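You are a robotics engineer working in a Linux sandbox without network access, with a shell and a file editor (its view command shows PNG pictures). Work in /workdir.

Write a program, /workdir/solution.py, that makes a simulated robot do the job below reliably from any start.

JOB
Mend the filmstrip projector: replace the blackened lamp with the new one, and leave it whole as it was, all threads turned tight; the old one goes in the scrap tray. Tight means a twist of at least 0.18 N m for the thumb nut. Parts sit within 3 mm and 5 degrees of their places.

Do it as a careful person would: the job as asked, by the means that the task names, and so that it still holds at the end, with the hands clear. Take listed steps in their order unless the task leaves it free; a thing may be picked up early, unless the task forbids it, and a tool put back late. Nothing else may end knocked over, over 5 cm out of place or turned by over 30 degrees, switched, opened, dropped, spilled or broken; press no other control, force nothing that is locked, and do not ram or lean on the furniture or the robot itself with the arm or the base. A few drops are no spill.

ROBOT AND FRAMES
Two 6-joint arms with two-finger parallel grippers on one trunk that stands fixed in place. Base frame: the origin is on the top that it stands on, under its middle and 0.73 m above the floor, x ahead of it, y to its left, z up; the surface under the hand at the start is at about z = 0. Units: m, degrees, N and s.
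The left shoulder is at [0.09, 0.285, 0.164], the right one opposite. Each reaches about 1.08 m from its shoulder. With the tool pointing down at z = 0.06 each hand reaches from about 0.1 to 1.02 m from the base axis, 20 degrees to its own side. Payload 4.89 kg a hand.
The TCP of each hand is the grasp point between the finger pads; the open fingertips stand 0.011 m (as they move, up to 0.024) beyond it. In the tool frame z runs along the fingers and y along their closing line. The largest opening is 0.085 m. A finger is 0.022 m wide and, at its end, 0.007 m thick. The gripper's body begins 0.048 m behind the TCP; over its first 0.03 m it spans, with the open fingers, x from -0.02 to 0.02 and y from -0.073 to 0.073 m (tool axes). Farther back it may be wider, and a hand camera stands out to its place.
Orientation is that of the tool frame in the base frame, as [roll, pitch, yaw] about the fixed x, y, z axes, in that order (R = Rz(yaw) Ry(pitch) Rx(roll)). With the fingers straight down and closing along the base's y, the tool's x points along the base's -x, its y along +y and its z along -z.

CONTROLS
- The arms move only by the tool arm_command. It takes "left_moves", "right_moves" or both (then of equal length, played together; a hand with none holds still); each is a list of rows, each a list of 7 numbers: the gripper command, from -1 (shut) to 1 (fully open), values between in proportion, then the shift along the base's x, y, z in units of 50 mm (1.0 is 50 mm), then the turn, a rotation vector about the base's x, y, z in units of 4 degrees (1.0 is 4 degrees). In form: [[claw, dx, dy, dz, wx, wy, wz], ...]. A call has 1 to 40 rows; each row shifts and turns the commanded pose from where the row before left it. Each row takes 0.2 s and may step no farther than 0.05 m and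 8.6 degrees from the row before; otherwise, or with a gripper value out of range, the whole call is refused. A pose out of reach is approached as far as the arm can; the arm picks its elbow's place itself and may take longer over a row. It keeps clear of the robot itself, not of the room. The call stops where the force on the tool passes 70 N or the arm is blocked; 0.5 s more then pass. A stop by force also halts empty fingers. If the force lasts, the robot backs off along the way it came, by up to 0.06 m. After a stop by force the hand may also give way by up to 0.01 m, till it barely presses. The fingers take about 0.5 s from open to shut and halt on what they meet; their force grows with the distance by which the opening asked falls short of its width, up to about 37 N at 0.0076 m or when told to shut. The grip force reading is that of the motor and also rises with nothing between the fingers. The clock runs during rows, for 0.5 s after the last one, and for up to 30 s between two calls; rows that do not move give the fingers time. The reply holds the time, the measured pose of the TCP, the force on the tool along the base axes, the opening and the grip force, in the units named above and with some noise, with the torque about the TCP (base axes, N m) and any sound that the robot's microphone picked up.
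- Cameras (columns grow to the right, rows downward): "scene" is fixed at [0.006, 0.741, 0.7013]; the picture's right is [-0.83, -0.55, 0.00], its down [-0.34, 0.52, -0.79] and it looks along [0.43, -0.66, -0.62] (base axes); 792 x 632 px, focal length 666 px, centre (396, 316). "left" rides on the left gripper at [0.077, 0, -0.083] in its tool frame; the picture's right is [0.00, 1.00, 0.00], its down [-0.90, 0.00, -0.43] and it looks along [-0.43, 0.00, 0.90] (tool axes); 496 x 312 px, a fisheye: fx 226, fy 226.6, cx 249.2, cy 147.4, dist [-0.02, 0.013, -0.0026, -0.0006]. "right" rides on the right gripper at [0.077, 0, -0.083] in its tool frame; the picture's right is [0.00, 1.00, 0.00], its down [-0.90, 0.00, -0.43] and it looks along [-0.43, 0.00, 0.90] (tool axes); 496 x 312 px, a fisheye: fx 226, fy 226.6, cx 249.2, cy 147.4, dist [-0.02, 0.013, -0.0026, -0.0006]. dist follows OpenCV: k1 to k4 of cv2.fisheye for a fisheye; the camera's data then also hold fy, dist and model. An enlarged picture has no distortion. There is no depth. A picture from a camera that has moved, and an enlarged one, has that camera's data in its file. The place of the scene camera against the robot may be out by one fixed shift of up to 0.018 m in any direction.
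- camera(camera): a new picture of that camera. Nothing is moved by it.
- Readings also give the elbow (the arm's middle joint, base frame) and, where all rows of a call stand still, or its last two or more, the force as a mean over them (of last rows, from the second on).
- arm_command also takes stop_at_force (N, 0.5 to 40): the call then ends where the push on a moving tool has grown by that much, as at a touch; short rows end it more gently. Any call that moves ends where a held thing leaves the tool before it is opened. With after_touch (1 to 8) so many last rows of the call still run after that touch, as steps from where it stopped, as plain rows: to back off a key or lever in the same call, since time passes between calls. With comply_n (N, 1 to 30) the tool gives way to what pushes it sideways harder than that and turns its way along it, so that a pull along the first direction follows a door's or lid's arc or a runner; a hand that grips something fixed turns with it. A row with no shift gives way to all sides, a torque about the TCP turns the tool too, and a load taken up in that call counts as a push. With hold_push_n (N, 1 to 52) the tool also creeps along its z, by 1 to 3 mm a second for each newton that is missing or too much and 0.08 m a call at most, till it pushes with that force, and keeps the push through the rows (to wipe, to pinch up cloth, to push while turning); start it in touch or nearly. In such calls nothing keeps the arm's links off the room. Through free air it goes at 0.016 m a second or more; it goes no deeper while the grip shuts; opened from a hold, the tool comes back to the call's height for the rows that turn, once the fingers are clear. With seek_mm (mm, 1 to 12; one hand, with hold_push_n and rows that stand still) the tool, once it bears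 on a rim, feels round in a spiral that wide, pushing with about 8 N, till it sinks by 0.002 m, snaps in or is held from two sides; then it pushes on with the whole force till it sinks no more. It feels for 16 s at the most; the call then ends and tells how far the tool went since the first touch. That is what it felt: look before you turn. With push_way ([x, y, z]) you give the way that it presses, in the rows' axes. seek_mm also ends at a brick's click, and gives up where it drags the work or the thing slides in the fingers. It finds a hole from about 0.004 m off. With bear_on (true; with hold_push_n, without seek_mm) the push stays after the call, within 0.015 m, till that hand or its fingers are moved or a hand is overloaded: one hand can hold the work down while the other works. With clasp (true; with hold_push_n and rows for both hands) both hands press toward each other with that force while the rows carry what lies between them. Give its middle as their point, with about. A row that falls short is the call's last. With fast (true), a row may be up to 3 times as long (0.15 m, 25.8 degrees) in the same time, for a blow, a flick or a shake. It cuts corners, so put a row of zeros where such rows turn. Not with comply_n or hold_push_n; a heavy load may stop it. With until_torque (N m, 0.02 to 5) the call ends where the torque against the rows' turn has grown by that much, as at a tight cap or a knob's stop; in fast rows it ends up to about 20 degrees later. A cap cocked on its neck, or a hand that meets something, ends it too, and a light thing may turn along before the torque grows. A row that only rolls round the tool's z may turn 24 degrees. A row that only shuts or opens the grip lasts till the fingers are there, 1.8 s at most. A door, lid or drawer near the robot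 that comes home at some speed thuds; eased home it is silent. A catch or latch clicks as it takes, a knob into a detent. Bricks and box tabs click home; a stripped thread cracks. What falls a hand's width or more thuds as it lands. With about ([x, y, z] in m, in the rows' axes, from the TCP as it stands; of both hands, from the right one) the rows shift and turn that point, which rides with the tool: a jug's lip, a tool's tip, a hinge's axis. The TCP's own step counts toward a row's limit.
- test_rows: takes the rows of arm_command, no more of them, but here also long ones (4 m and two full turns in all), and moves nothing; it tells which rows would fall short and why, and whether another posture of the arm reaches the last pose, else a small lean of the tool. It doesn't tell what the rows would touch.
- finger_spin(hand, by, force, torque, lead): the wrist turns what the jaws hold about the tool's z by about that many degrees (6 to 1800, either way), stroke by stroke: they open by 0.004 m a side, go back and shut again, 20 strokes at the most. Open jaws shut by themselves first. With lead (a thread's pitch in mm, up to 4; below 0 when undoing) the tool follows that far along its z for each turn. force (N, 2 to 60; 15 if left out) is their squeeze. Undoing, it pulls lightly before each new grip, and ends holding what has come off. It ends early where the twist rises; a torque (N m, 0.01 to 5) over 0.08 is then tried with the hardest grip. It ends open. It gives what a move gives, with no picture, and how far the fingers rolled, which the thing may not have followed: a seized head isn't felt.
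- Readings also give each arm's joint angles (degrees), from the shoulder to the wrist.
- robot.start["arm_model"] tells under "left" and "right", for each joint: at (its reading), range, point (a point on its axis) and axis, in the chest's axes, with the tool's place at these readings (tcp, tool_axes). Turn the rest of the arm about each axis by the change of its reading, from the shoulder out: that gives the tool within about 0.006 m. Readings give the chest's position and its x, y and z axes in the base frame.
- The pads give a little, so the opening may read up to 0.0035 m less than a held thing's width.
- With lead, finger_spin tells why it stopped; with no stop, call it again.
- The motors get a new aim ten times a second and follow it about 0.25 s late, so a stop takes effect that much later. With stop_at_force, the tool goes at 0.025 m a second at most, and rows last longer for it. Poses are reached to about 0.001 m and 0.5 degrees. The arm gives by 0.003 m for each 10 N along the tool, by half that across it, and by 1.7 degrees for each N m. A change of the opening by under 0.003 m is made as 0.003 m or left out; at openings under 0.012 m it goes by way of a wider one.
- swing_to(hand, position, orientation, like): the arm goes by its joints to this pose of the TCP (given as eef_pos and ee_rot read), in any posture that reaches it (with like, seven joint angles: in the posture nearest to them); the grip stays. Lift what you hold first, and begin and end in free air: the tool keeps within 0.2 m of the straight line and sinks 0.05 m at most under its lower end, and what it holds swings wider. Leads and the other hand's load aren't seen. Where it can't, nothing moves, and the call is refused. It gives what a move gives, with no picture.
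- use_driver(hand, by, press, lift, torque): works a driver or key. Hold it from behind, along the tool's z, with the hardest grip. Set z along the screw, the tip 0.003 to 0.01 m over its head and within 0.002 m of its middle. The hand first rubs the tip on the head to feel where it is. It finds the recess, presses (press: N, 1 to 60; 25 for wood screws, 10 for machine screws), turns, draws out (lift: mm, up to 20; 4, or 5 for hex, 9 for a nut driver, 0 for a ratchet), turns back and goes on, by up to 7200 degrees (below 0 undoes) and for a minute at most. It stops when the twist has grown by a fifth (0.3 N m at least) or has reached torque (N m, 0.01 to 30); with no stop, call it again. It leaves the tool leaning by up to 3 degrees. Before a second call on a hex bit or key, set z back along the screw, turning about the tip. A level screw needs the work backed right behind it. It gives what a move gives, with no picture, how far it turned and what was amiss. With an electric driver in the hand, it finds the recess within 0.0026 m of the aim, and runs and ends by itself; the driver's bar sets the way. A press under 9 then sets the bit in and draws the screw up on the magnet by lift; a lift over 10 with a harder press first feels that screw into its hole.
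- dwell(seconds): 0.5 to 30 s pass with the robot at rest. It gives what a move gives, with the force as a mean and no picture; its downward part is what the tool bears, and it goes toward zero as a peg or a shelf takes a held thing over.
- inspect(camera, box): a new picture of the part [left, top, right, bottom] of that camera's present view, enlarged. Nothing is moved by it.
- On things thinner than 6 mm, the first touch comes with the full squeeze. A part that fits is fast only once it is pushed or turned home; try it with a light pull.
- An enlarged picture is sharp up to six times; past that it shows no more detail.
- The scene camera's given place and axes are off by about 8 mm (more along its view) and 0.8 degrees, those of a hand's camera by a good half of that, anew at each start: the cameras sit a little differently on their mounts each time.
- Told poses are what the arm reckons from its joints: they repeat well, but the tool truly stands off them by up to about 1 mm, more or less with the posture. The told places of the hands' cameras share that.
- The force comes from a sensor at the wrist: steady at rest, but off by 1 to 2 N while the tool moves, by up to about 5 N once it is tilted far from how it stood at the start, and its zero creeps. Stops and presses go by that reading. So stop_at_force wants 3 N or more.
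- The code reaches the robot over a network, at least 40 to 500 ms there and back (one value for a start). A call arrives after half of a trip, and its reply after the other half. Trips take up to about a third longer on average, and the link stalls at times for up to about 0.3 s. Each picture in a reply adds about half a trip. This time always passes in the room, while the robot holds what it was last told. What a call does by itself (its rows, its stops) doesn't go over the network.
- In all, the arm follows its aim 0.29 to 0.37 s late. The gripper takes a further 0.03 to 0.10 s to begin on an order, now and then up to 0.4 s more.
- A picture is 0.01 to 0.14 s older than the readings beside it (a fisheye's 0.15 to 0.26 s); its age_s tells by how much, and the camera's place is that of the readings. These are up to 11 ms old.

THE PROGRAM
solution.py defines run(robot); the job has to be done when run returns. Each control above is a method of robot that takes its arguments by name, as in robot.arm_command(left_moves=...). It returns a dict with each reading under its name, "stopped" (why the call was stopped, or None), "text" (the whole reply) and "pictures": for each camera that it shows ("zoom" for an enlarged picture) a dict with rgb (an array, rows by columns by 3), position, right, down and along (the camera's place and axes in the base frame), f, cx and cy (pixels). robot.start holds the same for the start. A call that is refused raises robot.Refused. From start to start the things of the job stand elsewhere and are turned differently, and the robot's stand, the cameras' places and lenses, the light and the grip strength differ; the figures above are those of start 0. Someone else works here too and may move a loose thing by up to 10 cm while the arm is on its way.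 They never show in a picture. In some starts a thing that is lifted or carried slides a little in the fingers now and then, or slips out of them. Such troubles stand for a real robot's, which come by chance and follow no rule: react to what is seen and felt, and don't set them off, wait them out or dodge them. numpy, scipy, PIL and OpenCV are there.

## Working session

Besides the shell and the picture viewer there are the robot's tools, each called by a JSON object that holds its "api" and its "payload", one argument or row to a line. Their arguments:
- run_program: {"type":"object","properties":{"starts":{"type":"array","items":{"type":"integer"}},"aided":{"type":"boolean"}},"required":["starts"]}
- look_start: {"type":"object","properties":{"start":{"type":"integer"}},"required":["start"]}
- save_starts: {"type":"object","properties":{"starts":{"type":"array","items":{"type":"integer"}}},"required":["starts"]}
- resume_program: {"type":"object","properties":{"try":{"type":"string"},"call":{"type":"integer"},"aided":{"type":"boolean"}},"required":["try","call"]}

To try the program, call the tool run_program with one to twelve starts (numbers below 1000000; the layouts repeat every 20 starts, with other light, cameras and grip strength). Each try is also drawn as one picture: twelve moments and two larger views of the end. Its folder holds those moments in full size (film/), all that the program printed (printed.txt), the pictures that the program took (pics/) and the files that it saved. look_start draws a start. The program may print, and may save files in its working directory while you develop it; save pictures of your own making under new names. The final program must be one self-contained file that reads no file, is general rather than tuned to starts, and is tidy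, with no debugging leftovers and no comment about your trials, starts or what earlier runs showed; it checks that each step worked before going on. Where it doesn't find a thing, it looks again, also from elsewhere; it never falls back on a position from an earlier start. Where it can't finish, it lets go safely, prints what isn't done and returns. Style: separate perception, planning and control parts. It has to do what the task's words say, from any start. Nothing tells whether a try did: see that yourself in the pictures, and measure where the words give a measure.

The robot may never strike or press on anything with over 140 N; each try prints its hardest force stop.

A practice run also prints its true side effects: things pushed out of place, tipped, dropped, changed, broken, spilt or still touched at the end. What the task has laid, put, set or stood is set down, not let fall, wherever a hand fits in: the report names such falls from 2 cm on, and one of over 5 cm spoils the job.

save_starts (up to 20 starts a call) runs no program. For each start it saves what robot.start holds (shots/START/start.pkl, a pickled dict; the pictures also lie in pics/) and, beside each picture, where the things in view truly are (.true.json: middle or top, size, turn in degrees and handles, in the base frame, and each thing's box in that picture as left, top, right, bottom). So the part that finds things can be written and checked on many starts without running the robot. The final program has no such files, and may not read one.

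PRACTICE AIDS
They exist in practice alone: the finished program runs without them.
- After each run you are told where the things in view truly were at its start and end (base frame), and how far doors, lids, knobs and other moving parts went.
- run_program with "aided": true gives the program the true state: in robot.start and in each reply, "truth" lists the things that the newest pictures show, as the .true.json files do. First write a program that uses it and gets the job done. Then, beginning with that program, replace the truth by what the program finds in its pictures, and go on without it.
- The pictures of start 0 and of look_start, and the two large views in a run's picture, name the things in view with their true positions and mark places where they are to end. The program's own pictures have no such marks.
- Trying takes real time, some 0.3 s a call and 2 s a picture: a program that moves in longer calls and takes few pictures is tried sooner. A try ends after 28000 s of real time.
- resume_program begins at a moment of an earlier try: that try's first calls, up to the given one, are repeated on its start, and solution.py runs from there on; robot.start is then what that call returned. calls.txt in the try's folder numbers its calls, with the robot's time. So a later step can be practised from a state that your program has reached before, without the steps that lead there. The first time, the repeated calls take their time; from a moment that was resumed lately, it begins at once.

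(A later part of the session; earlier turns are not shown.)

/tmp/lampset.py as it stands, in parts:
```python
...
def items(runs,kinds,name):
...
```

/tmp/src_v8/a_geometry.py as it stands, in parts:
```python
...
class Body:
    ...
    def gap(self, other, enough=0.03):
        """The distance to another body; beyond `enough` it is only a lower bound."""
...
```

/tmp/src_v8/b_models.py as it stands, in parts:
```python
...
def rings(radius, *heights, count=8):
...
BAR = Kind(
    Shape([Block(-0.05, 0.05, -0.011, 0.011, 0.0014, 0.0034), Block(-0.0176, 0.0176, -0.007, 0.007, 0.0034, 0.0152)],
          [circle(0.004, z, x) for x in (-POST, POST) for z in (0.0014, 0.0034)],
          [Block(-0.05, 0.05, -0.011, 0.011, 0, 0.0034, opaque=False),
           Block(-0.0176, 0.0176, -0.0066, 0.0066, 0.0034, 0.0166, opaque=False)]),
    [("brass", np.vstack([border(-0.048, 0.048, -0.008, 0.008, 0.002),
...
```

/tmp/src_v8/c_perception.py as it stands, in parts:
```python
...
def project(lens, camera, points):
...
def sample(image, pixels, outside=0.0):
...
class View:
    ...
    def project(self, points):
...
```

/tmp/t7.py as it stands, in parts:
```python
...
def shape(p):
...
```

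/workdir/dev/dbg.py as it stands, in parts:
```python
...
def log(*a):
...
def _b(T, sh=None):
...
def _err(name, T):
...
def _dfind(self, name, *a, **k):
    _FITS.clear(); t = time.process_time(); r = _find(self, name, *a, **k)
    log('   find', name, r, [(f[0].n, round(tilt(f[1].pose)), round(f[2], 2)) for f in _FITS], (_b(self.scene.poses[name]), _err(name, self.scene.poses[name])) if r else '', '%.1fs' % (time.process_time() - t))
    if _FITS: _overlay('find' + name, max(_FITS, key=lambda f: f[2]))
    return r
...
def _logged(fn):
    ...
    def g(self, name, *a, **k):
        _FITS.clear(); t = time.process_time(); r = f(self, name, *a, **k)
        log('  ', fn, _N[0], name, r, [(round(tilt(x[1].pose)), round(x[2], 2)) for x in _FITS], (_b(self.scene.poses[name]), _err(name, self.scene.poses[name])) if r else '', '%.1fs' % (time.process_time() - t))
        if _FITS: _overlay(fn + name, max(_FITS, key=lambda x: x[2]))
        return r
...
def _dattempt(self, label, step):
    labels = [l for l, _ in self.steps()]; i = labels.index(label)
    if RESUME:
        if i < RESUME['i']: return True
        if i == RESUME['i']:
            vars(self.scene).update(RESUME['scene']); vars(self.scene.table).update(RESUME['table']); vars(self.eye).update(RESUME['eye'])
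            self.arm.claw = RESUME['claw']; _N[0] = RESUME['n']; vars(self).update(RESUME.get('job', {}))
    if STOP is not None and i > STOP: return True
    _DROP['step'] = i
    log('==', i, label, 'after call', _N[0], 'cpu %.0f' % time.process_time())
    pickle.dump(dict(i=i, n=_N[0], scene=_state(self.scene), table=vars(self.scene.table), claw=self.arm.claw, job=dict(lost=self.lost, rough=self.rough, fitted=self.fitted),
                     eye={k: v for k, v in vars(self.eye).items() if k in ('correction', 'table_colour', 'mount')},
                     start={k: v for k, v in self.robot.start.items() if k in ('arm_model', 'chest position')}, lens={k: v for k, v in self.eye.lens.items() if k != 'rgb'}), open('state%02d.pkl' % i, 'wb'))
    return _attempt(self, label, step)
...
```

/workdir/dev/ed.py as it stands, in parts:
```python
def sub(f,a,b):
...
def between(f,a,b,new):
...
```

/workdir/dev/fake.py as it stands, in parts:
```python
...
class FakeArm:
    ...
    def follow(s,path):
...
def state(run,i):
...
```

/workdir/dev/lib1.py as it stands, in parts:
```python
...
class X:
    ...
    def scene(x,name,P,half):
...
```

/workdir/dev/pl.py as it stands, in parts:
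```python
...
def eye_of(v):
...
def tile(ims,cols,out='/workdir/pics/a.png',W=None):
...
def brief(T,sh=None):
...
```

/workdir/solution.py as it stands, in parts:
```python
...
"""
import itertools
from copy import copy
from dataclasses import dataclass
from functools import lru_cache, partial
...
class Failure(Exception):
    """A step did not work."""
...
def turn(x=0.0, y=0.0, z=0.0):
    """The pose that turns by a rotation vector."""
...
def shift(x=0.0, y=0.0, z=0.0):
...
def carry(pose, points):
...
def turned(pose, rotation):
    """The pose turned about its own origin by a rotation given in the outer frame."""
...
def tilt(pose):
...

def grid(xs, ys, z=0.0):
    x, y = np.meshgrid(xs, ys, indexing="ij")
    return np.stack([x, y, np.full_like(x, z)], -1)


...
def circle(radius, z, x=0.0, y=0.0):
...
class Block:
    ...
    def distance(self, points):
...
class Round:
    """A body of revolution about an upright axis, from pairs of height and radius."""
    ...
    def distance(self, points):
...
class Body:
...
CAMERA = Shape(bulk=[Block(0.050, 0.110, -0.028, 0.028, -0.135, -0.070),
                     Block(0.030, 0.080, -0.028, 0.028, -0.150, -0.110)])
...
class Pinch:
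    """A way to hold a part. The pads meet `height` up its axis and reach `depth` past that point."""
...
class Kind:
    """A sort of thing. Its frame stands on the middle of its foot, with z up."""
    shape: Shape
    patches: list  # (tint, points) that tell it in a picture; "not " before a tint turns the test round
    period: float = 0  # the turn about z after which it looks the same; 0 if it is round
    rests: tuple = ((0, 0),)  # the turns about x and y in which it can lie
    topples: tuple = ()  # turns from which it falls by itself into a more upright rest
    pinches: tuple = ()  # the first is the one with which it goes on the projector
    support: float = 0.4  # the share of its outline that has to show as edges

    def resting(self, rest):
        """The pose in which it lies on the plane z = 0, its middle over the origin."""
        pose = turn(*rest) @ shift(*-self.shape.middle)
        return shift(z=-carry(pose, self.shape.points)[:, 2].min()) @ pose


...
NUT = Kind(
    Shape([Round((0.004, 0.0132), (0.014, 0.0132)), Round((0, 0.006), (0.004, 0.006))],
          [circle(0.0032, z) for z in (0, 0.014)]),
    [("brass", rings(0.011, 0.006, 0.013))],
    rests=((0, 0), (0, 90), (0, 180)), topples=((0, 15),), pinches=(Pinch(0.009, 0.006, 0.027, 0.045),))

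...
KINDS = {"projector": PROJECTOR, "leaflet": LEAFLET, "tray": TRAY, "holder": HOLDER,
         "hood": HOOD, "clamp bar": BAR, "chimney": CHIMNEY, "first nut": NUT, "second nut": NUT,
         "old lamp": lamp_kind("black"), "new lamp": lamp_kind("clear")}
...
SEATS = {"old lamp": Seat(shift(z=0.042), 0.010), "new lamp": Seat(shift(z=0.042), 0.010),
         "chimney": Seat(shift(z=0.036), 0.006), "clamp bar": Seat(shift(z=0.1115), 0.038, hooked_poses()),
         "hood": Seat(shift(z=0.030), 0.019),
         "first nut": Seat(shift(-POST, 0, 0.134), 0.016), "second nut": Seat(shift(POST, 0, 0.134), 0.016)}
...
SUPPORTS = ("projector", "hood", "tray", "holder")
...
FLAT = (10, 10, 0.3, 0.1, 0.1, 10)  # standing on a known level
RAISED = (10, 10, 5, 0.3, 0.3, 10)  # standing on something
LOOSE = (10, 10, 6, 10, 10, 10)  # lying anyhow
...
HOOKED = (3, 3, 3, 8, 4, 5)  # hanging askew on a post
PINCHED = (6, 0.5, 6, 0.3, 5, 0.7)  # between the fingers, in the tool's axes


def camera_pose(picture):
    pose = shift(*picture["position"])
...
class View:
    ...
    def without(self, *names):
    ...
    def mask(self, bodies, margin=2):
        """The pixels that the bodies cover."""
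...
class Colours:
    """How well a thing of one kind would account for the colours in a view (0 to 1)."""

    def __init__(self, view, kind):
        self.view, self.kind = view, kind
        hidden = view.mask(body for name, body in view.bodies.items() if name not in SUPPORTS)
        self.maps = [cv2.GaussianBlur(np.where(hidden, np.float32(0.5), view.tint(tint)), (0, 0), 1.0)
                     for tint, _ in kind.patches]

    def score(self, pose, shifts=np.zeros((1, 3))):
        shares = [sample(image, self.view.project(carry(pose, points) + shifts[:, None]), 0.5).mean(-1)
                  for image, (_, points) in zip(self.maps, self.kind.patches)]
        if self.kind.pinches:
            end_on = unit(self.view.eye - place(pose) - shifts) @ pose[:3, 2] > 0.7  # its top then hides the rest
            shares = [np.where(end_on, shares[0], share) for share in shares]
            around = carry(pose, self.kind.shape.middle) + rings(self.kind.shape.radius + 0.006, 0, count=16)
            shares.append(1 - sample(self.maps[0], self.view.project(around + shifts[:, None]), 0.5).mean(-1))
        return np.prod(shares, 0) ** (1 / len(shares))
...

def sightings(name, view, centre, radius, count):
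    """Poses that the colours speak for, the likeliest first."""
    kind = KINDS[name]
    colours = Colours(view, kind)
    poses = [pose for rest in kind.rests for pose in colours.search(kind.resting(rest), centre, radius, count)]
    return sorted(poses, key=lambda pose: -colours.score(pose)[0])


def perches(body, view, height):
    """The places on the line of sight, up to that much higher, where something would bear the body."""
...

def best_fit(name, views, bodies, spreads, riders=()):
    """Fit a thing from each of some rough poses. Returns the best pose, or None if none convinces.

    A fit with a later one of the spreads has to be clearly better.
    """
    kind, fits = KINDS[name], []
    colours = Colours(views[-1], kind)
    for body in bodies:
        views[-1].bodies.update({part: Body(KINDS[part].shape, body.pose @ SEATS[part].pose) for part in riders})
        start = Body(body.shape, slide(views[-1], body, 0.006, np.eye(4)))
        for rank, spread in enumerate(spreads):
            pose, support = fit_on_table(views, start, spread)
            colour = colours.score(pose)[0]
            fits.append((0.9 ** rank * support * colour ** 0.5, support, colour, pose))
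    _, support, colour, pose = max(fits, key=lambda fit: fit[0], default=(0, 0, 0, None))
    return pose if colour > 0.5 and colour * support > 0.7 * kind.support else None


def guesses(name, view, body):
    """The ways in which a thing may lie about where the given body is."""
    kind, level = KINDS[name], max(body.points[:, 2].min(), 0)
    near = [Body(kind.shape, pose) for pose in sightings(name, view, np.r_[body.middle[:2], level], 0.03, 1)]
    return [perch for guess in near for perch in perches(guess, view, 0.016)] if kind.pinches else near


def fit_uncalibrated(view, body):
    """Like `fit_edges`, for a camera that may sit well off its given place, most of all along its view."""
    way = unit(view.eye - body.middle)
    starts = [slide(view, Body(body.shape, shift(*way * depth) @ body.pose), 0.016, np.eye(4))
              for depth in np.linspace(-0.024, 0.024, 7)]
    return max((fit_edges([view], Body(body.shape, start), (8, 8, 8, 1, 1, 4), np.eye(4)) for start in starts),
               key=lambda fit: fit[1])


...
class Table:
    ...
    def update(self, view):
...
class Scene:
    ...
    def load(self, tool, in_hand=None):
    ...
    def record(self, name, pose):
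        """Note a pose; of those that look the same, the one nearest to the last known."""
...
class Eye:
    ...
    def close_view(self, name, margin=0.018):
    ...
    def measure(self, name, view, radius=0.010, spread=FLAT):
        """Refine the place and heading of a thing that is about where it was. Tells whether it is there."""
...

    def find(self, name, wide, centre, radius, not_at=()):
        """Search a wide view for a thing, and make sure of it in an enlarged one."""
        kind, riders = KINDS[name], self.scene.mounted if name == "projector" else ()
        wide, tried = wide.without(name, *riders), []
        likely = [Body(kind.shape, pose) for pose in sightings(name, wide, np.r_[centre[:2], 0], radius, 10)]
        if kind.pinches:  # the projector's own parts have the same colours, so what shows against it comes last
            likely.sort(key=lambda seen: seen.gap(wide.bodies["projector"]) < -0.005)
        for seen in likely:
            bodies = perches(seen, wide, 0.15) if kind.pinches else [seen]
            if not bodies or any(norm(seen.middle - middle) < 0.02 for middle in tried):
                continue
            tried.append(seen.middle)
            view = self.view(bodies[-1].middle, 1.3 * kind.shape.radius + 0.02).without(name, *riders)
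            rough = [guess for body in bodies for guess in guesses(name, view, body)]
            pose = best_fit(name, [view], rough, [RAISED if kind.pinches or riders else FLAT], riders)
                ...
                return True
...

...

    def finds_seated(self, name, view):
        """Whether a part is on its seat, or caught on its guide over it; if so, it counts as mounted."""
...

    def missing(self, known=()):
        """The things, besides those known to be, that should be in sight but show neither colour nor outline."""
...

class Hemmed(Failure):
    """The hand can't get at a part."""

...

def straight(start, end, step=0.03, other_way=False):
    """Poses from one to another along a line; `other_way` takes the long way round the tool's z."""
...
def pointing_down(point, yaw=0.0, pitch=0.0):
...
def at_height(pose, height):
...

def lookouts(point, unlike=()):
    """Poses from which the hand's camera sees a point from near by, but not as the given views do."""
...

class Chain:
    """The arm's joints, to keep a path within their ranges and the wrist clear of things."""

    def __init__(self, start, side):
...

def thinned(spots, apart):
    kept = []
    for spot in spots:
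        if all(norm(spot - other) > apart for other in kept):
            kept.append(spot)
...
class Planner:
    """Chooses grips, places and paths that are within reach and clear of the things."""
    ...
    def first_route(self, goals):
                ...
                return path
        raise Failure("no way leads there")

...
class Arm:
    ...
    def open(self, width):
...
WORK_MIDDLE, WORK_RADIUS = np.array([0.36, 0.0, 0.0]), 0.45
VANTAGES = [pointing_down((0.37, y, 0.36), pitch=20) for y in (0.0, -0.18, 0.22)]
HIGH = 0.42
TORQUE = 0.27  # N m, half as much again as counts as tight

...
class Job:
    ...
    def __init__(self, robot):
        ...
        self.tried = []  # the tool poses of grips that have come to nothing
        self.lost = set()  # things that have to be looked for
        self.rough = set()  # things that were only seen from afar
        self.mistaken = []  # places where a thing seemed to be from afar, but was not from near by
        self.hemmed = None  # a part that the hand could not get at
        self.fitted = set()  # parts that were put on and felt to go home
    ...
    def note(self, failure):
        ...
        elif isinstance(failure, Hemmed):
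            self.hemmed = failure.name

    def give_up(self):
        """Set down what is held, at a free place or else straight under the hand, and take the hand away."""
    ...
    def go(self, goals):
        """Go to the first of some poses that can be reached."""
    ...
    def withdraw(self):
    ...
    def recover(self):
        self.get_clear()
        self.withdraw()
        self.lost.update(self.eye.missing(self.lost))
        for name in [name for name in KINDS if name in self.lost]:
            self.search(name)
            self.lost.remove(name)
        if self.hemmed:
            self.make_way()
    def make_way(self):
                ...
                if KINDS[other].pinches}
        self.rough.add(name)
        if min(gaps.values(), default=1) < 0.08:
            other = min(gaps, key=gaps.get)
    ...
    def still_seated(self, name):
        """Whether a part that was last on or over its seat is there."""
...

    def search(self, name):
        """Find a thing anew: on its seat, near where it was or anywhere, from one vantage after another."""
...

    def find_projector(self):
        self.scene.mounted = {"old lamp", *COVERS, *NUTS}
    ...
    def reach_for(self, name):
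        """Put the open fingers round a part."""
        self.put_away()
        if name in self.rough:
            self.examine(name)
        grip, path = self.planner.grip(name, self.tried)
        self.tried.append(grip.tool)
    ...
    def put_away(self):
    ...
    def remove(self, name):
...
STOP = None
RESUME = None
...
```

View /workdir/pics/a.png

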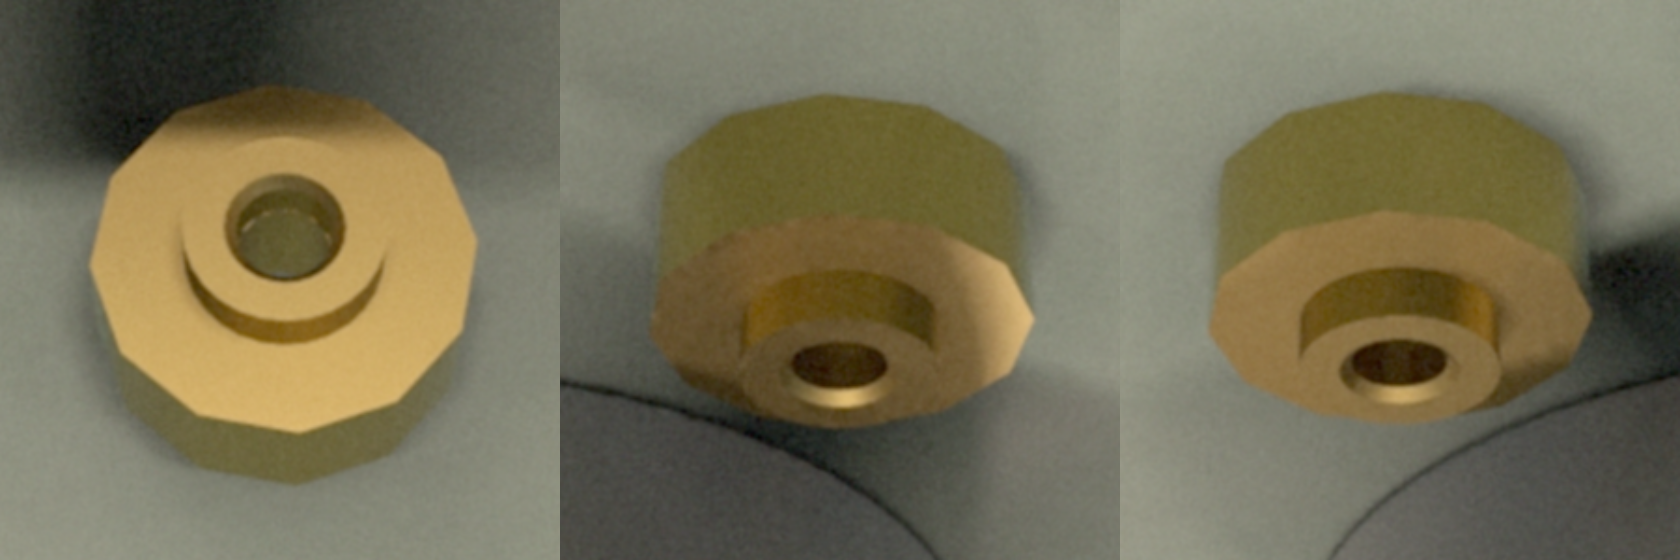

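```bash
cd /workdir; sed -i 's/for rh,hh,rb in .*/for rh,hh,rb in [(7,4,4),(7,4,3.8),(6.8,4,4),(7,4.5,4),(7,3.5,4),(7,4,3.2)]:/' /tmp/t2.py; python /tmp/t2.py; cat dev/fake.py; cat dev/build.py; sed -n '150,400p' dev/dbg.py; cat dev/ed.py
```

```text
7 4 4 [0.62 0.5  0.63 0.5  0.51 0.52 0.53 0.53] 0.543
7 4 3.8 [0.56 0.47 0.59 0.48 0.49 0.5  0.5  0.5 ] 0.511
6.8 4 4 [0.52 0.46 0.55 0.48 0.47 0.47 0.5  0.5 ] 0.494
7 4.5 4 [0.56 0.34 0.4  0.49 0.51 0.51 0.52 0.52] 0.481
7 3.5 4 [0.56 0.36 0.42 0.49 0.48 0.5  0.52 0.51] 0.478
7 4 3.2 [0.58 0.44 0.57 0.5  0.51 0.51 0.52 0.53] 0.523
exec(open('/workdir/dev/pl.py').read())
def euler(p,r):
    T=shift(*p); T[:3,:3]=Rotation.from_euler('xyz',r,degrees=True).as_matrix(); return T
class FakeArm:
    side='left'
    def __init__(s,start=0):
        st=pickle.load(open(f'/workdir/shots/{start}/start.pkl','rb'))
        s.robot=type('R',(),{'start':st}); s.chain=Chain(st,'left'); s.joints=list(st['left_joint angles']); s.pose=euler(st['left_eef_pos'],st['left_ee_rot']); s.opening=0.04; s.tests=0
    def follow(s,path):
        c=s.chain; a=np.array(s.joints)[c.used]
        for goal in path:
            for _ in range(20):
                tool,points,axes=c.forward(a)
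                e=np.r_[place(goal)-place(tool),np.radians(rotation_between(tool,goal))]
                if abs(e).max()<1e-5: break
                J=np.c_[np.cross(axes,place(tool)-points),axes].T
                a=a+np.degrees(np.clip(np.linalg.solve(J.T@J+1e-6*np.eye(6),J.T@e),-.5,.5))
        j=np.zeros(7); j[c.used]=a; s.joints=list(j); s.pose=path[-1]
    def reaches(s,path): s.tests+=1; return True
def state(run,i):
    st=pickle.load(open(glob.glob(f'/workdir/runs/{run}')[0]+'/state%02d.pkl'%i,'rb'))
    sc=Scene(); vars(sc).update(st['scene']); vars(sc.table).update(st['table']); return sc
"""build.py [final|dbg] [stop=N] [resume=RUN:STEP] [extra=file]"""
import sys,glob,base64,zlib
a=dict(x.split('=') for x in sys.argv[2:])
s='\n\n'.join(open(f).read().strip('\n')+'\n' for f in sorted(glob.glob('/workdir/src/*.py')))
if sys.argv[1]=='dbg':
    s+=open('/workdir/dev/dbg.py').read()+'STOP = %s\n'%a.get('stop')
    if 'resume' in a:
        import pickle
        r,i=a['resume'].split(':'); b=open(f'/workdir/runs/{r}/state{int(i):02d}.pkl','rb').read()
        s+='RESUME = pickle.loads(zlib.decompress(base64.b64decode(%r)))\n'%base64.b64encode(zlib.compress(b))
        print('resume try',r,'call',pickle.loads(b)['n'])
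    else: s+='RESUME = None\n'
    if 'extra' in a: s+=open(a['extra']).read()
open('/workdir/solution.py','w').write(s)
compile(s,'solution.py','exec')
                self.command(self.still(2))
                return _follow(self, path[i + 2:] or path[-1:])
    return _follow(self, path)
Arm.follow = _dfollow
LAMPS = {0: [0.183, -0.203, 0.013], 1: [0.325, -0.218, 0.023], 2: [0.292, -0.143, 0.023], 3: [0.25, -0.127, 0.013], 4: [0.236, -0.184, 0.015], 5: [0.252, -0.188, 0.023], 6: [0.225, -0.22, 0.015], 7: [0.369, -0.212, 0.012], 8: [0.317, -0.152, 0.022], 9: [0.321, -0.161, 0.023], 10: [0.282, -0.241, 0.012], 11: [0.329, -0.188, 0.022], 12: [0.279, -0.2, 0.023], 13: [0.286, -0.163, 0.017], 14: [0.285, -0.278, 0.013], 15: [0.318, -0.164, 0.012], 16: [0.307, -0.231, 0.023], 17: [0.27, -0.204, 0.023], 18: [0.299, -0.113, 0.013], 19: [0.294, -0.142, 0.023]}
PLAN = {}
def sub(f,a,b):
    import glob
    f=glob.glob(f'/workdir/src/{f}_*.py')[0] if len(f)==1 else f
    s=open(f).read(); assert s.count(a)==1,(f,a,s.count(a)); open(f,'w').write(s.replace(a,b))
def between(f,a,b,new):
    import glob
    f=glob.glob(f'/workdir/src/{f}_*.py')[0] if len(f)==1 else f
    s=open(f).read(); assert s.count(a)==1,(f,a,s.count(a)); i=s.index(a); j=s.index(b,i+1) if b else len(s)
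    open(f,'w').write(s[:i]+new+s[j:])
```

```bash
cd /workdir; cp -r src /tmp/src_v8b; cat > /tmp/e1.py <<'E'
exec(open('dev/ed.py').read())
sub('a','import itertools\nfrom copy','import itertools\nfrom contextlib import suppress\nfrom copy')
sub('b','''Round((0, 0.006), (0.004, 0.006))],
          [circle(0.0032, z) for z in (0, 0.014)]),''','''Round((0, 0.007), (0.004, 0.007))],
          [circle(0.004, 0), circle(0.0032, 0.014)]),''')
sub('b','''    rests=((0, 0), (0, 90), (0, 180)), topples=((0, 15),), pinches=(Pinch(0.009, 0.006, 0.027, 0.045),))''',
'''    rests=((0, 0), (0, 90), (0, 180)), topples=((0, 15),), leans=((0, 45), (0, 135)),
    pinches=(Pinch(0.009, 0.006, 0.027, 0.045),))''')
sub('b','''    pinches: tuple = ()  # the first''','''    leans: tuple = ()  # turns in which it can stay propped against a wall
    pinches: tuple = ()  # the first''')
sub('c','''PINCHED = (6, 0.5, 6, 0.3, 5, 0.7)  # between the fingers, in the tool's axes
''','''PINCHED = (6, 0.5, 6, 0.3, 5, 0.7)  # between the fingers, in the tool's axes

SURE = 0.5  # the merit from which the fit of a part leaves little doubt
''')
sub('c','''    """How well a thing of one kind would account for the colours in a view (0 to 1)."""

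    def __init__(self, view, kind):
        self.view, self.kind = view, kind
        hidden = view.mask(body for name, body in view.bodies.items() if name not in SUPPORTS)
''','''    """How well a thing of one kind would account for the colours in a view (0 to 1).

    It may show against the supports; where other known bodies are, the colours tell nothing.
    """

    def __init__(self, view, kind, supports=SUPPORTS):
        self.view, self.kind = view, kind
        hidden = view.mask(body for name, body in view.bodies.items() if name not in supports)
''')
sub('c','''def sightings(name, view, centre, radius, count):
    """Poses that the colours speak for, the likeliest first."""
    kind = KINDS[name]
    colours = Colours(view, kind)
    poses = [pose for rest in kind.rests for pose in colours.search(kind.resting(rest), centre, radius, count)]
    return sorted(poses, key=lambda pose: -colours.score(pose)[0])
''','''def sightings(name, view, centre, radius, count, supports=SUPPORTS):
    """The thing in the poses that the colours speak for, the likeliest first."""
    kind = KINDS[name]
    colours = Colours(view, kind, supports)
    poses = [pose for rest in kind.rests for pose in colours.search(kind.resting(rest), centre, radius, count)]
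    return [Body(kind.shape, pose) for pose in sorted(poses, key=lambda pose: -colours.score(pose)[0])]
''')
sub('c','''def best_fit(name, views, bodies, spreads, riders=()):
    """Fit a thing from each of some rough poses. Returns the best pose, or None if none convinces.
''','''def leads(name, view, areas, table):
    """A few sightings in each area, apart from each other and off the heaps, each as a list of its perches.

    The projector has the same colours as the parts, so what shows against it comes last.
    """
    seen = []
    for supports, (centre, radius) in itertools.product((set(SUPPORTS) - {"projector"}, SUPPORTS), areas):
        enough = len(seen) + 3
        for body in sightings(name, view, centre, radius, 10, supports):
            if len(seen) < enough and all(norm(body.middle - middle) > 0.02 for middle in seen):
                bodies = perches(body, view, 0.15) if KINDS[name].pinches else [body]
                if bodies and table.distance(body.middle[None]) > 0:
                    seen.append(body.middle)
                    yield bodies


def best_fit(name, views, bodies, spreads, riders=()):
    """Fit a thing from each of some rough poses. Returns the best fit's merit (0 if it is no good) and pose.
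''')
sub('c','''    return pose if colour > 0.5 and colour * support > 0.7 * kind.support else None
''','''    merit = colour * support
    return merit if colour > 0.5 and merit > 0.7 * kind.support else 0, pose
''')
between('c','''    near = [Body(kind.shape, pose) for pose in sightings(''','''

def fit_uncalibrated''','''    near = sightings(name, view, np.r_[body.middle[:2], level], 0.03, 1)
    if not kind.pinches:
        return near
    leaning = [Body(kind.shape, shift(*guess.middle[:2], level) @ turn(z=yaw) @ kind.resting(lean))
               for guess in near[:1] for lean in kind.leans for yaw in range(0, 360, 45)]
    return [perch for guess in near for perch in perches(guess, view, 0.016)] + leaning
''')
between('c','''    def find(self, name, wide''','''    def finds_seated''','''    def find(self, name, areas, not_at):
        """Search the view for a thing and fit it in an enlarged view of each lead, up to the first sure fit.

        Returns the merit and the pose of each fit that is any good. For a bulky thing any such fit is sure.
        """
        kind, riders, fits = KINDS[name], self.scene.mounted if name == "projector" else (), []
        for bodies in leads(name, self.view().without(name, *riders), areas, self.scene.table):
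            view = self.view(bodies[-1].middle, 1.3 * kind.shape.radius + 0.02).without(name, *riders)
            rough = [guess for body in bodies for guess in guesses(name, view, body)]
            merit, pose = best_fit(name, [view], rough, [RAISED if kind.pinches or riders else FLAT], riders)
            if merit and apart(carry(pose, kind.shape.middle), not_at):
                fits.append((merit if kind.pinches else 1, pose))
                if fits[-1][0] > SURE:
                    break
        return fits

    def make_out(self, name, views):
        """Tell from close views which way a part lies, and measure it. Tells whether it is there."""
        views, body = [view.without(name) for view in views], self.scene.body(name)
        merit, pose = best_fit(name, views, [body, *guesses(name, views[-1], body)], [RAISED, LOOSE])
        if merit:
            self.scene.record(name, pose)
        return merit > 0

''')
sub('c','all(norm(body.middle - middle) > 0.02 for middle in seen)','apart(body.middle, seen)')
sub('a','''def grid(xs, ys''','''def apart(point, others, distance=0.02):
    return all(norm(point - other) > distance for other in others)


def grid(xs, ys''')
sub('d','''def thinned(spots, apart):
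    kept = []
    for spot in spots:
        if all(norm(spot - other) > apart for other in kept):''','''def thinned(spots, distance):
    kept = []
    for spot in spots:
        if apart(spot, kept, distance):''')
sub('d','''class Hemmed(Failure):''','''class NoWay(Failure):
    """None of the poses asked for can be reached."""


class Hemmed(Failure):''')
sub('d','raise Failure("no way leads there")','raise NoWay("no way leads there")')
between('d','def lookouts(','''

class Chain''','''def lookouts(point, unlike=(), screens=()):
    """Poses from which the hand's camera sees a point from near by, but not as the given views do.

    Those from which one of the screens would hide it come last.
    """
    def screened(tool):
        sight = np.linspace(carry(tool, CAMERA.middle), point, 30)[:-3]
        return any(body.distance(sight).min() < 0.005 for body in screens)

    tools = [pointing_down(point + (0, 0, height), yaw) @ shift(y=aside)
             for height, aside, yaw in itertools.product((0.11, 0.16, 0.22), (0, 0.07, -0.07), (0, 90, -90, 180))]
    eyes = [view.eye[:2] for view in unlike]
    return sorted((tool for tool in tools if apart(carry(tool, CAMERA.middle)[:2], eyes, 0.055)), key=screened)
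''')
sub('f','''VANTAGES = [pointing_down((0.37, y, 0.36), pitch=20) for y in (0.0, -0.18, 0.22)]
''','''VANTAGES = [pointing_down((0.37, y, 0.36), pitch=20) for y in (0.0, -0.18, 0.22)]
TURNED_VANTAGES = [turned(vantage, turn(z=yaw)) for yaw in (90, -90) for vantage in VANTAGES]
''')
sub('f','''        self.rough = set()  # things that were only seen from afar
        self.mistaken = []  # places where a thing seemed to be from afar, but was not from near by
''','')
sub('f','''            self.hemmed = failure.name
''','''            self.hemmed = failure.name
            self.lost.add(failure.name)
''')
sub('f','''        self.withdraw()
        self.lost.update(self.eye.missing(self.lost))
''','''        self.withdraw()
        if "leaflet" in self.scene.poses:  # it is so light that a falling part can shift it
            self.eye.measure("leaflet", self.eye.close_view("leaflet"), 0.03)
        self.lost.update(self.eye.missing(self.lost))
''')
sub('f','''        self.rough.add(name)
        if min(gaps''','''        if min(gaps''')
between('f','    def search(self, name):','    def find_projector','''    def finds(self, name, not_at):
        """Poses in which a thing seems to be, from one vantage after another. The doubtful ones come last."""
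        areas, vantages, doubtful = [(WORK_MIDDLE, WORK_RADIUS)], VANTAGES + TURNED_VANTAGES, []
        if name in self.scene.poses:
            last = self.scene.body(name).middle * (1, 1, 0)
            areas.insert(0, (last, 0.14))
            vantages.insert(0, pointing_down(last + (0, 0, 0.3), pitch=15))
        for vantage in vantages:
            with suppress(NoWay):
                self.go([vantage])
                fits = self.eye.find(name, areas, not_at)
                doubtful += [(merit, pose) for merit, pose in fits if merit <= SURE]
                yield from (pose for merit, pose in fits if merit > SURE)
        for _, pose in sorted(doubtful, key=lambda fit: -fit[0]):
            if apart(carry(pose, KINDS[name].shape.middle), not_at):
                yield pose

    def search(self, name):
        """Find a thing anew: on its seat, near where it was, or anywhere."""
        if name in SEATS and self.still_seated(name):
            return
        mistaken = []
        for pose in self.finds(name, mistaken):
            self.scene.record(name, pose)
            with suppress(NoWay):
                if not KINDS[name].pinches or self.examine(name):
                    return
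            mistaken.append(carry(pose, KINDS[name].shape.middle))
        raise Failure(f"the {name} was not found")

    def examine(self, name):
        """Measure a part that may lie in any way, and what it may lie on, from two sides. Tells whether it is there."""
        taken, good = [], []
        while len(good) < 2 and len(taken) < len(good) + 2:
            middle = self.scene.body(name).middle
            self.go(lookouts(middle, taken, self.scene.bodies(name).values()))
            for support in SUPPORTS:
                if support not in (name, *self.lost) and self.scene.body(support).distance(middle) < 0.06:
                    self.eye.measure(support, self.eye.close_view(support))
            taken.append(self.eye.close_view(name, 0.03))
            if self.eye.make_out(name, [*good, taken[-1]]):
                good.append(taken[-1])
        return len(good) == 2

''')
sub('f','''        if name in self.rough:
            self.examine(name)
''','')
# debug hooks
sub('dev/dbg.py','''log('   find', name, r, [(f[0].n, round(tilt(f[1].pose)), round(f[2], 2)) for f in _FITS], (_b(self.scene.poses[name]), _err(name, self.scene.poses[name])) if r else '', ''',
'''log('   find', _N[0], name, 'leads', len({f[0].n for f in _FITS}), [(round(float(m), 2), _b(p, KINDS[name].shape), _err(name, p)[:26]) for m, p in r], ''')
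sub('dev/dbg.py','''[(round(tilt(x[1].pose)), round(x[2], 2)) for x in _FITS], ''','''sorted({(round(x[2], 2), round(tilt(x[1].pose))) for x in _FITS})[::-1][:3], ''')
sub('dev/dbg.py','lost=self.lost, rough=self.rough, ','lost=self.lost, ')
sub('dev/dbg.py','''vars(self).update(RESUME.get('job', {}))''','''vars(self).update(RESUME.get('job', {}))
            for _name in RESUME.get('job', {}).get('rough', ()):
                if KINDS[_name].pinches and _name not in self.scene.mounted: self.lost.add(_name)
            if self.lost: self.recover()''')
E
python /tmp/e1.py && python dev/build.py final && python dev/unused.py; awk 'length>120' solution.py
```

```text
unused ['run', '_']
undefined set()
```

```bash
cd /workdir; cat > /tmp/e2.py <<'E'
exec(open('dev/ed.py').read())
between('f','    def search(self, name):','    def examine','''    def search(self, name):
        """Find a thing anew: on its seat, near where it was, or anywhere.

        A load hides a part from near by, so one that is found with a load in the hand has to be looked for again.
        """
        self.lost.add(name)
        if name in SEATS and self.still_seated(name):
            return self.lost.remove(name)
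        mistaken = []
        for pose in self.finds(name, mistaken):
            self.scene.record(name, pose)
            if KINDS[name].pinches and self.scene.held:
                return None
            with suppress(NoWay):
                if not KINDS[name].pinches or self.examine(name):
                    return self.lost.remove(name)
            mistaken.append(carry(pose, KINDS[name].shape.middle))
        raise Failure(f"the {name} was not found")

''')
between('f','    def search(self, name):','    def examine','''    def search(self, name):
        """Find a thing anew: on its seat, near where it was, or anywhere."""
        self.lost.add(name)
        if not (name in SEATS and self.still_seated(name) or self.found_loose(name)):
            raise Failure(f"the {name} was not found")
        if not (KINDS[name].pinches and self.scene.held):
            self.lost.remove(name)

    def found_loose(self, name):
        """Whether a thing is found. A part is examined too, unless a load would hide it: then that is left for later."""
        mistaken = []
        for pose in self.finds(name, mistaken):
            self.scene.record(name, pose)
            with suppress(NoWay):
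                if not KINDS[name].pinches or self.scene.held or self.examine(name):
                    return True
            mistaken.append(carry(pose, KINDS[name].shape.middle))
        return False

''')
sub('f','''        """Whether a thing is found. A part is examined too, unless a load would hide it: then that is left for later."""''',
'''        """Whether a thing is found. A part is examined too, but not past a load, which would hide it."""''')
sub('f','''            for support in SUPPORTS:
                if support not in (name, *self.lost) and self.scene.body(support).distance(middle) < 0.06:
''','''            for support, body in self.scene.bodies(*self.lost).items():
                if support in SUPPORTS and body.distance(middle) < 0.06:
''')
sub('f','''            self.search(name)
            self.lost.remove(name)
        if self.hemmed:''','''            self.search(name)
        if self.hemmed:''')
sub('f','''        self.put_away()
        grip, path = self.planner.grip''','''        self.put_away()
        if name in self.lost:
            self.search(name)
        grip, path = self.planner.grip''')
sub('f','''        self.lost = set()  # things that have to be looked for''','''        self.lost = set()  # things that have to be looked for, or were only seen from afar''')
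E
python /tmp/e2.py && python dev/build.py final && python dev/unused.py; awk 'length>120' solution.py
cat > /tmp/t3.py <<'E'
exec(open('dev/fake.py').read())
arm=FakeArm(0); sc=state('038_start42',12); P=Planner(arm,sc)
arm.follow(straight(arm.pose,at_height(arm.pose,HIGH)))
for v in VANTAGES+TURNED_VANTAGES+VANTAGES[:1]:
    try: p=P.first_route([v]); arm.follow(p); print('ok',len(p),np.round(arm.joints))
    except NoWay: print('noway')
# leaflet re-measure and the leaning nut
v=load('038_start48',331); e=eye_of(v); print(brief(v.scene.poses['leaflet']), e.measure('leaflet',v,0.03), brief(v.scene.poses['leaflet']))
for pair in ((696,),(696,700),(700,)):
    V=[load('038_start49',n) for n in pair]; V[-1].scene.poses['first nut']=load('038_start49',696).scene.poses['first nut']; e=eye_of(V[-1]); t=time.time()
    print(pair,e.make_out('first nut',V),brief(e.scene.poses['first nut'],NUT.shape),round(time.time()-t,1))
for n in (432,447):
    v=load('038_start42',n); last=v.scene.body('chimney').middle*(1,1,0); t=time.time()
    print(n,[np.round(b[0].middle*1000).astype(int).tolist() for b in leads('chimney',v.without('chimney'),[(last,.14),(WORK_MIDDLE,WORK_RADIUS)],sc.table)],round(time.time()-t,1))
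sc=state('038_start48',8)
for n in (331,342,555):
    v=load('038_start48',n); last=np.array([.334,.15,0]); t=time.time()
    print(n,[np.round(b[0].middle*1000).astype(int).tolist() for b in leads('clamp bar',v.without('clamp bar'),[(last,.14),(WORK_MIDDLE,WORK_RADIUS)],sc.table)],round(time.time()-t,1))
E
python /tmp/t3.py
```

```text
unused ['_', 'run']
undefined set()
ok 20 [33. 10.  0. 75. 68. 79. 32.]
ok 8 [46. 32.  0. 45. 63. 76. 44.]
ok 16 [ 9. -9.  0. 93. 65. 87.  9.]
ok 14 [ 30.  -7.   0.  99. 103.  73. 122.]
ok 9 [ 46.  14.   0.  79. 107.  76. 138.]
ok 16 [ -3. -26.   0. 110.  83.  70.  87.]
ok 26 [ 45.  12.   0.  73.  71. 104. -43.]
ok 8 [ 55.  39.   0.  32.  55. 101. -33.]
ok 16 [ 24. -13.   0.  99.  78. 108. -65.]
ok 14 [33. 10.  0. 75. 68. 79. 32.]
(465.9 102.4 0.9) yaw 0.4 tilt 26.8 True (484.2 108.7 0.9) yaw -4.4 tilt 26.8
(696,) True (256.1 116.5 12.4) yaw -176.7 tilt 50.9 2.8
(696, 700) True (256.3 116.7 11.8) yaw -176.8 tilt 49.5 5.2
(700,) True (256.6 116.9 12.7) yaw -176.2 tilt 51.3 3.2
432 [[357, 332, 22], [393, 305, 22], [119, 360, 22], [120, 372, 38], [145, 387, 22], [274, 114, 56], [277, 150, 56], [313, 143, 130], [377, 140, 62], [304, 79, 124], [312, 25, 128]] 5.4
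447 [[356, 332, 22], [376, 325, 38], [128, -394, 38], [140, 393, 22], [472, 354, 22], [386, 125, 56], [270, 104, 56], [338, 45, 128], [329, 5, 114], [330, -37, 114], [333, 91, 114]] 4.1
331 [[278, -183, 29], [297, -200, 29], [408, -301, 9], [264, -211, 17]] 4.1
342 [[283, -165, 29], [295, -190, 29], [268, -190, 29], [299, -157, 16]] 4.9
555 [[278, -184, 29], [304, -208, 17], [268, -211, 17], [408, -300, 8]] 3.7
```

```bash
cd /workdir; cat > /tmp/t4.py <<'E'
exec(open('dev/pl.py').read())
v=load('038_start42',447).without('chimney')
for b in sightings('chimney',v,np.array([.41,.36,0]),0.03,1): print(brief(b.pose,b.shape),b.gap(v.bodies['hood']),len(perches(b,v,.15)))
ims=[]
for n in (331,555):
    v=load('038_start48',n).without('clamp bar'); c=Colours(v,BAR)
    ims.append(cv2.cvtColor(cv2.resize(np.uint8(c.maps[0]*255),None,fx=1.6,fy=1.6),cv2.COLOR_GRAY2BGR))
    P=np.array([[.471,y,.008] for y in (.21,.23,.25,.27,.29)]); print(np.round(sample(v.colour-v.table_colour,v.project(P)),2).tolist())
    for b in sightings('clamp bar',v,np.array([.471,.25,0]),0.03,1): print(brief(b.pose,b.shape),c.score(b.pose))
tile(ims,2)
E
python /tmp/t4.py
```

```text
(414.3 358.4 22.0) yaw -6.0 tilt 90.0 -0.004763623138777682 0
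(442.2 366.6 37.0) yaw 0.0 tilt 180.0 -0.008579838317635681 0
(430.3 327.3 38.0) yaw 0.0 tilt 0.0 0.030506719299660007 1
[[0.20000000298023224, -0.30000001192092896, -0.4699999988079071], [0.30000001192092896, -0.5400000214576721, -0.7200000286102295], [0.2800000011920929, -0.5, -0.49000000953674316], [0.2800000011920929, -0.5299999713897705, -0.550000011920929], [0.20000000298023224, -0.3100000023841858, -0.5099999904632568]]
[[0.17000000178813934, -0.029999999329447746, -0.07000000029802322], [0.30000001192092896, -0.5299999713897705, -0.7799999713897705], [0.2800000011920929, -0.5199999809265137, -0.5899999737739563], [0.28999999165534973, -0.5299999713897705, -0.6299999952316284], [0.20999999344348907, -0.3199999928474426, -0.6200000047683716]]
```

View /workdir/pics/a.png

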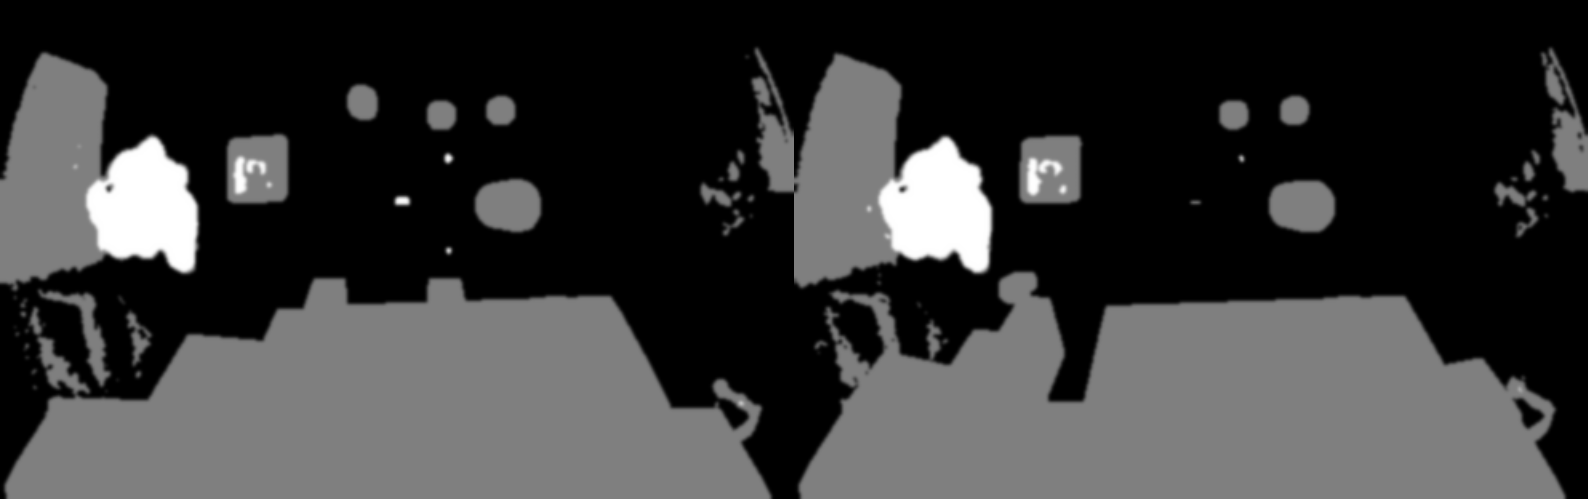

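```bash
cd /workdir; cat > /tmp/e3.py <<'E'
exec(open('dev/ed.py').read())
between('c','def perches(','''

def leads''','''def perches(body, view, height):
    """Where a roughly seen body can lie: about where it is, or up to that much higher on the line of sight."""
    def free(pose):
        return all(Body(body.shape, pose).gap(other) > -0.0025
                   for name, other in view.bodies.items() if name in SUPPORTS)

    beside = filter(free, (shift(*step) @ body.pose for step in [(0, 0, 0), *rings(0.005, 0)]))
    way = (view.eye - body.middle) / (view.eye - body.middle)[2]
    poses = [shift(*rise * way) @ body.pose for rise in np.arange(0, height, 0.002)]
    clear = [free(pose) for pose in poses]
    borne = [pose for pose, here, below in zip(poses[1:], clear[1:], clear)
             if here and not below and not free(shift(z=-0.005) @ pose)]
    return [Body(body.shape, pose) for pose in [*itertools.islice(beside, 1), *borne]]
''')
E
python /tmp/e3.py; cat > /tmp/t3.py <<'E'
exec(open('dev/fake.py').read())
sc=state('038_start42',12)
for n in (432,447):
    v=load('038_start42',n); last=v.scene.body('chimney').middle*(1,1,0); t=time.time()
    print(n,[np.round(b[0].middle*1000).astype(int).tolist() for b in leads('chimney',v.without('chimney'),[(last,.14),(WORK_MIDDLE,WORK_RADIUS)],sc.table)],round(time.time()-t,1))
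sc=state('038_start48',8)
v=load('038_start48',331); e=eye_of(v); e.measure('leaflet',v,0.03); L=v.scene.body('leaflet')
for n in (331,342,555):
    v=load('038_start48',n); v.bodies['leaflet']=L; last=np.array([.334,.15,0]); t=time.time()
    print(n,[np.round(b[0].middle*1000).astype(int).tolist() for b in leads('clamp bar',v.without('clamp bar'),[(last,.14),(WORK_MIDDLE,WORK_RADIUS)],sc.table)],round(time.time()-t,1))
E
python /tmp/t3.py; grep -c . runs/038_start42/calls.txt; sed -n '405,412p;420,430p' runs/038_start42/calls.txt | cut -c1-120
```

```text
432 [[357, 332, 22], [393, 305, 22], [119, 360, 22], [120, 372, 38], [145, 387, 22], [274, 114, 56], [277, 150, 56], [313, 143, 130], [377, 140, 62], [304, 79, 124], [312, 25, 128]] 6.8
447 [[356, 332, 22], [376, 325, 38], [411, 354, 22], [128, -394, 38], [140, 393, 22], [386, 125, 56], [270, 104, 56], [338, 45, 128], [329, 5, 114], [330, -37, 114], [333, 91, 114]] 5.3
331 [[462, 221, 9], [465, 246, 9], [278, -183, 29], [474, 277, 9], [297, -200, 29]] 4.7
342 [[283, -165, 29], [295, -190, 29], [268, -190, 29], [299, -157, 16], [469, 278, 9]] 4.7
555 [[461, 221, 9], [464, 241, 9], [278, -184, 29], [471, 272, 9], [304, -210, 17]] 3.7
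695
405 985.1 s arm_command
406 987.0 s arm_command
407 989.5 s arm_command
408 989.7 s inspect
409 992.9 s test_rows
410 994.4 s arm_command
411 996.7 s arm_command
412 996.9 s camera
420 1008.3 s inspect
421 1009.0 s test_rows
422 1011.1 s arm_command
423 1012.8 s arm_command
424 1014.2 s arm_command
425 1016.7 s arm_command
426 1017.0 s test_rows
427 1020.9 s arm_command
428 1021.1 s camera
429 1021.5 s inspect
430 1021.9 s test_rows
```

```bash
cd /workdir
cat > dev/lost.sh <<'E'
#!/bin/bash
# lost.sh RUN STEP NAME X Y [STOP]
cat > /tmp/lost.py <<F
RESUME['job']['lost'].add('$3'); RESUME['scene']['mounted'].discard('$3'); RESUME['scene']['poses']['$3'] = shift($4, $5, 0.05); RESUME['claw'] = 0.0
F
python dev/build.py dbg resume=$1:$2 extra=/tmp/lost.py ${6:+stop=$6}
E
chmod +x dev/lost.sh; dev/lost.sh 038_start42 12 chimney 0.329 0.19 14
```

```text
resume try 038_start42 call 408
```

{"api": "resume_program", "payload": {
  "try": "038_start42",
  "call": 425,
  "aided": true
}}

```text
start 42: the program ran to its end; ended at 1365 s after 211 calls; force stops 0; side effects: none; picture: runs/039_start42/film.png
truly, at the start (base frame, m): filmstrip projector middle [0.33, 0.065, 0.075], turned -90.0 degrees; lamp hood middle [0.33, 0.12, 0.082], turned -90.0 degrees; new lamp middle [0.292, -0.143, 0.023], turned 153.0 degrees; thumb nut middle [0.288, 0.12, 0.141], turned -90.0 degrees; thumb nut middle [0.372, 0.12, 0.141], turned -90.0 degrees; scrap tray top [0.44, -0.173, 0.004], turned -61.0 degrees; projector leaflet middle [0.576, 0.149, 0.133], turned -98.0 degrees; scrap tray middle [0.44, -0.173, 0.011], turned -61.0 degrees; lamp holder middle [0.294, -0.185, 0.011], turned -113.0 degrees
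truly, at the end (base frame, m): 
The lamp is replaced and the projector is whole again.
```

```bash
cd /workdir; cat > dev/ev.sh <<'E'
#!/bin/bash
# ev.sh RUN : events only
grep -v '^[0-9]* arm\|^[0-9]* test\|^[0-9]* fin\|   load.*True\|   measure.*True\|slow' $(ls -d /workdir/runs/$1*|head -1)/log.txt | sed -e 's/true yaw //g' -e 's/, /,/g' | cut -c1-${W:-190}
E
chmod +x dev/ev.sh; dev/ev.sh 039; dev/lost.sh 038_start48 8 "clamp bar" 0.334 0.15 13
```

```text
   find 418 clamp bar leads 1 [(0.66,'(464.2 253.6 8.0) yaw 81.0 tilt 0.1','')] 3.0s
   make_out 421 clamp bar True [(0.79,2),(0.78,180),(0.74,0)] ('(464.8 253.8 0.0) yaw 81.0 tilt 0.1','') 0.5s
   make_out 424 clamp bar True [(0.75,0),(0.74,2),(0.74,0)] ('(464.4 253.8 0.9) yaw 81.0 tilt 0.1','') 1.3s
   find 437 chimney leads 10 [] 10.7s
   find 443 chimney leads 3 [(0.76,'(415.7 353.3 21.2) yaw -3.1 tilt 89.8','')] 2.4s
   make_out 447 chimney True [(0.82,89),(0.81,89),(0.09,180)] ('(378.1 355.7 21.5) yaw -3.2 tilt 89.5','') 0.4s
   make_out 451 chimney True [(0.67,89),(0.65,90),(0.08,178)] ('(378.2 355.8 21.2) yaw -3.3 tilt 89.4','') 1.2s
   find 455 second nut leads 1 [(0.62,'(208.4 135.4 8.7) yaw 154.7 tilt 180.0','')] 1.5s
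   make_out 459 second nut True [(0.63,0),(0.62,0),(0.58,180)] ('(208.3 135.8 14.9) yaw 1.8 tilt 180.0','') 2.5s
   make_out 463 second nut True [(0.53,180),(0.52,180),(0.2,45)] ('(208.6 135.5 14.4) yaw 81.3 tilt 180.0','') 4.6s
== 12 fit the chimney after call 463 cpu 34
   plan resume {}
   find 488 chimney leads 1 [(0.72,'(368.3 239.1 22.6) yaw 42.2 tilt 90.0','')] 0.6s
   make_out 491 chimney True [(0.78,90),(0.77,90),(0.09,180)] ('(339.9 213.9 22.5) yaw 42.2 tilt 90.0','') 0.5s
   make_out 494 chimney True [(0.79,90),(0.78,90),(0.07,178)] ('(340.0 213.9 22.0) yaw 42.1 tilt 89.9','') 1.4s
== 13 fit the clamp bar after call 543 cpu 51
== 14 fit the hood after call 591 cpu 57
resume try 038_start48 call 312
```

{"api": "resume_program", "payload": {
  "try": "038_start48",
  "call": 327,
  "aided": true
}}

```text
start 48: the program ran to its end; ended at 1417 s after 217 calls; force stops 0; side effects: none; picture: runs/040_start48/film.png
truly, at the start (base frame, m): filmstrip projector middle [0.33, 0.065, 0.075], turned -90.0 degrees; lamp hood middle [0.33, 0.12, 0.082], turned -90.0 degrees; new lamp middle [0.317, -0.152, 0.022], turned -144.0 degrees; thumb nut middle [0.288, 0.12, 0.141], turned -90.0 degrees; thumb nut middle [0.372, 0.12, 0.141], turned -90.0 degrees; scrap tray top [0.431, -0.226, 0.004], turned -90.0 degrees; projector leaflet middle [0.563, 0.108, 0.133], turned -91.0 degrees; scrap tray middle [0.431, -0.226, 0.011], turned -90.0 degrees; lamp holder middle [0.281, -0.184, 0.011], turned -91.0 degrees
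truly, at the end (base frame, m): filmstrip projector middle [0.329, 0.065, 0.075], turned -90.0 degrees; lamp chimney middle [0.329, 0.12, 0.074], turned -89.0 degrees; brass clamp bar middle [0.328, 0.12, 0.12], turned -90.0 degrees; lamp hood middle [0.384, 0.408, 0.052], turned -90.0 degrees; new lamp middle [0.329, 0.12, 0.073], turned -46.0 degrees; thumb nut middle [0.216, 0.055, 0.007], turned -59.0 degrees; thumb nut middle [0.208, 0.135, 0.007], turned -103.0 degrees; blackened lamp middle [0.431, -0.226, 0.035], turned -90.0 degrees; scrap tray top [0.431, -0.226, 0.004], turned -90.0 degrees; projector leaflet middle [0.583, 0.108, 0.133], turned -95.0 degrees; lamp holder middle [0.281, -0.184, 0.011], turned -91.0 degrees; scrap tray middle [0.431, -0.226, 0.011], turned -90.0 degrees
Trying to fit the clamp bar: the clamp bar could not be seen in place.
The lamp is replaced and the projector is whole again.
```

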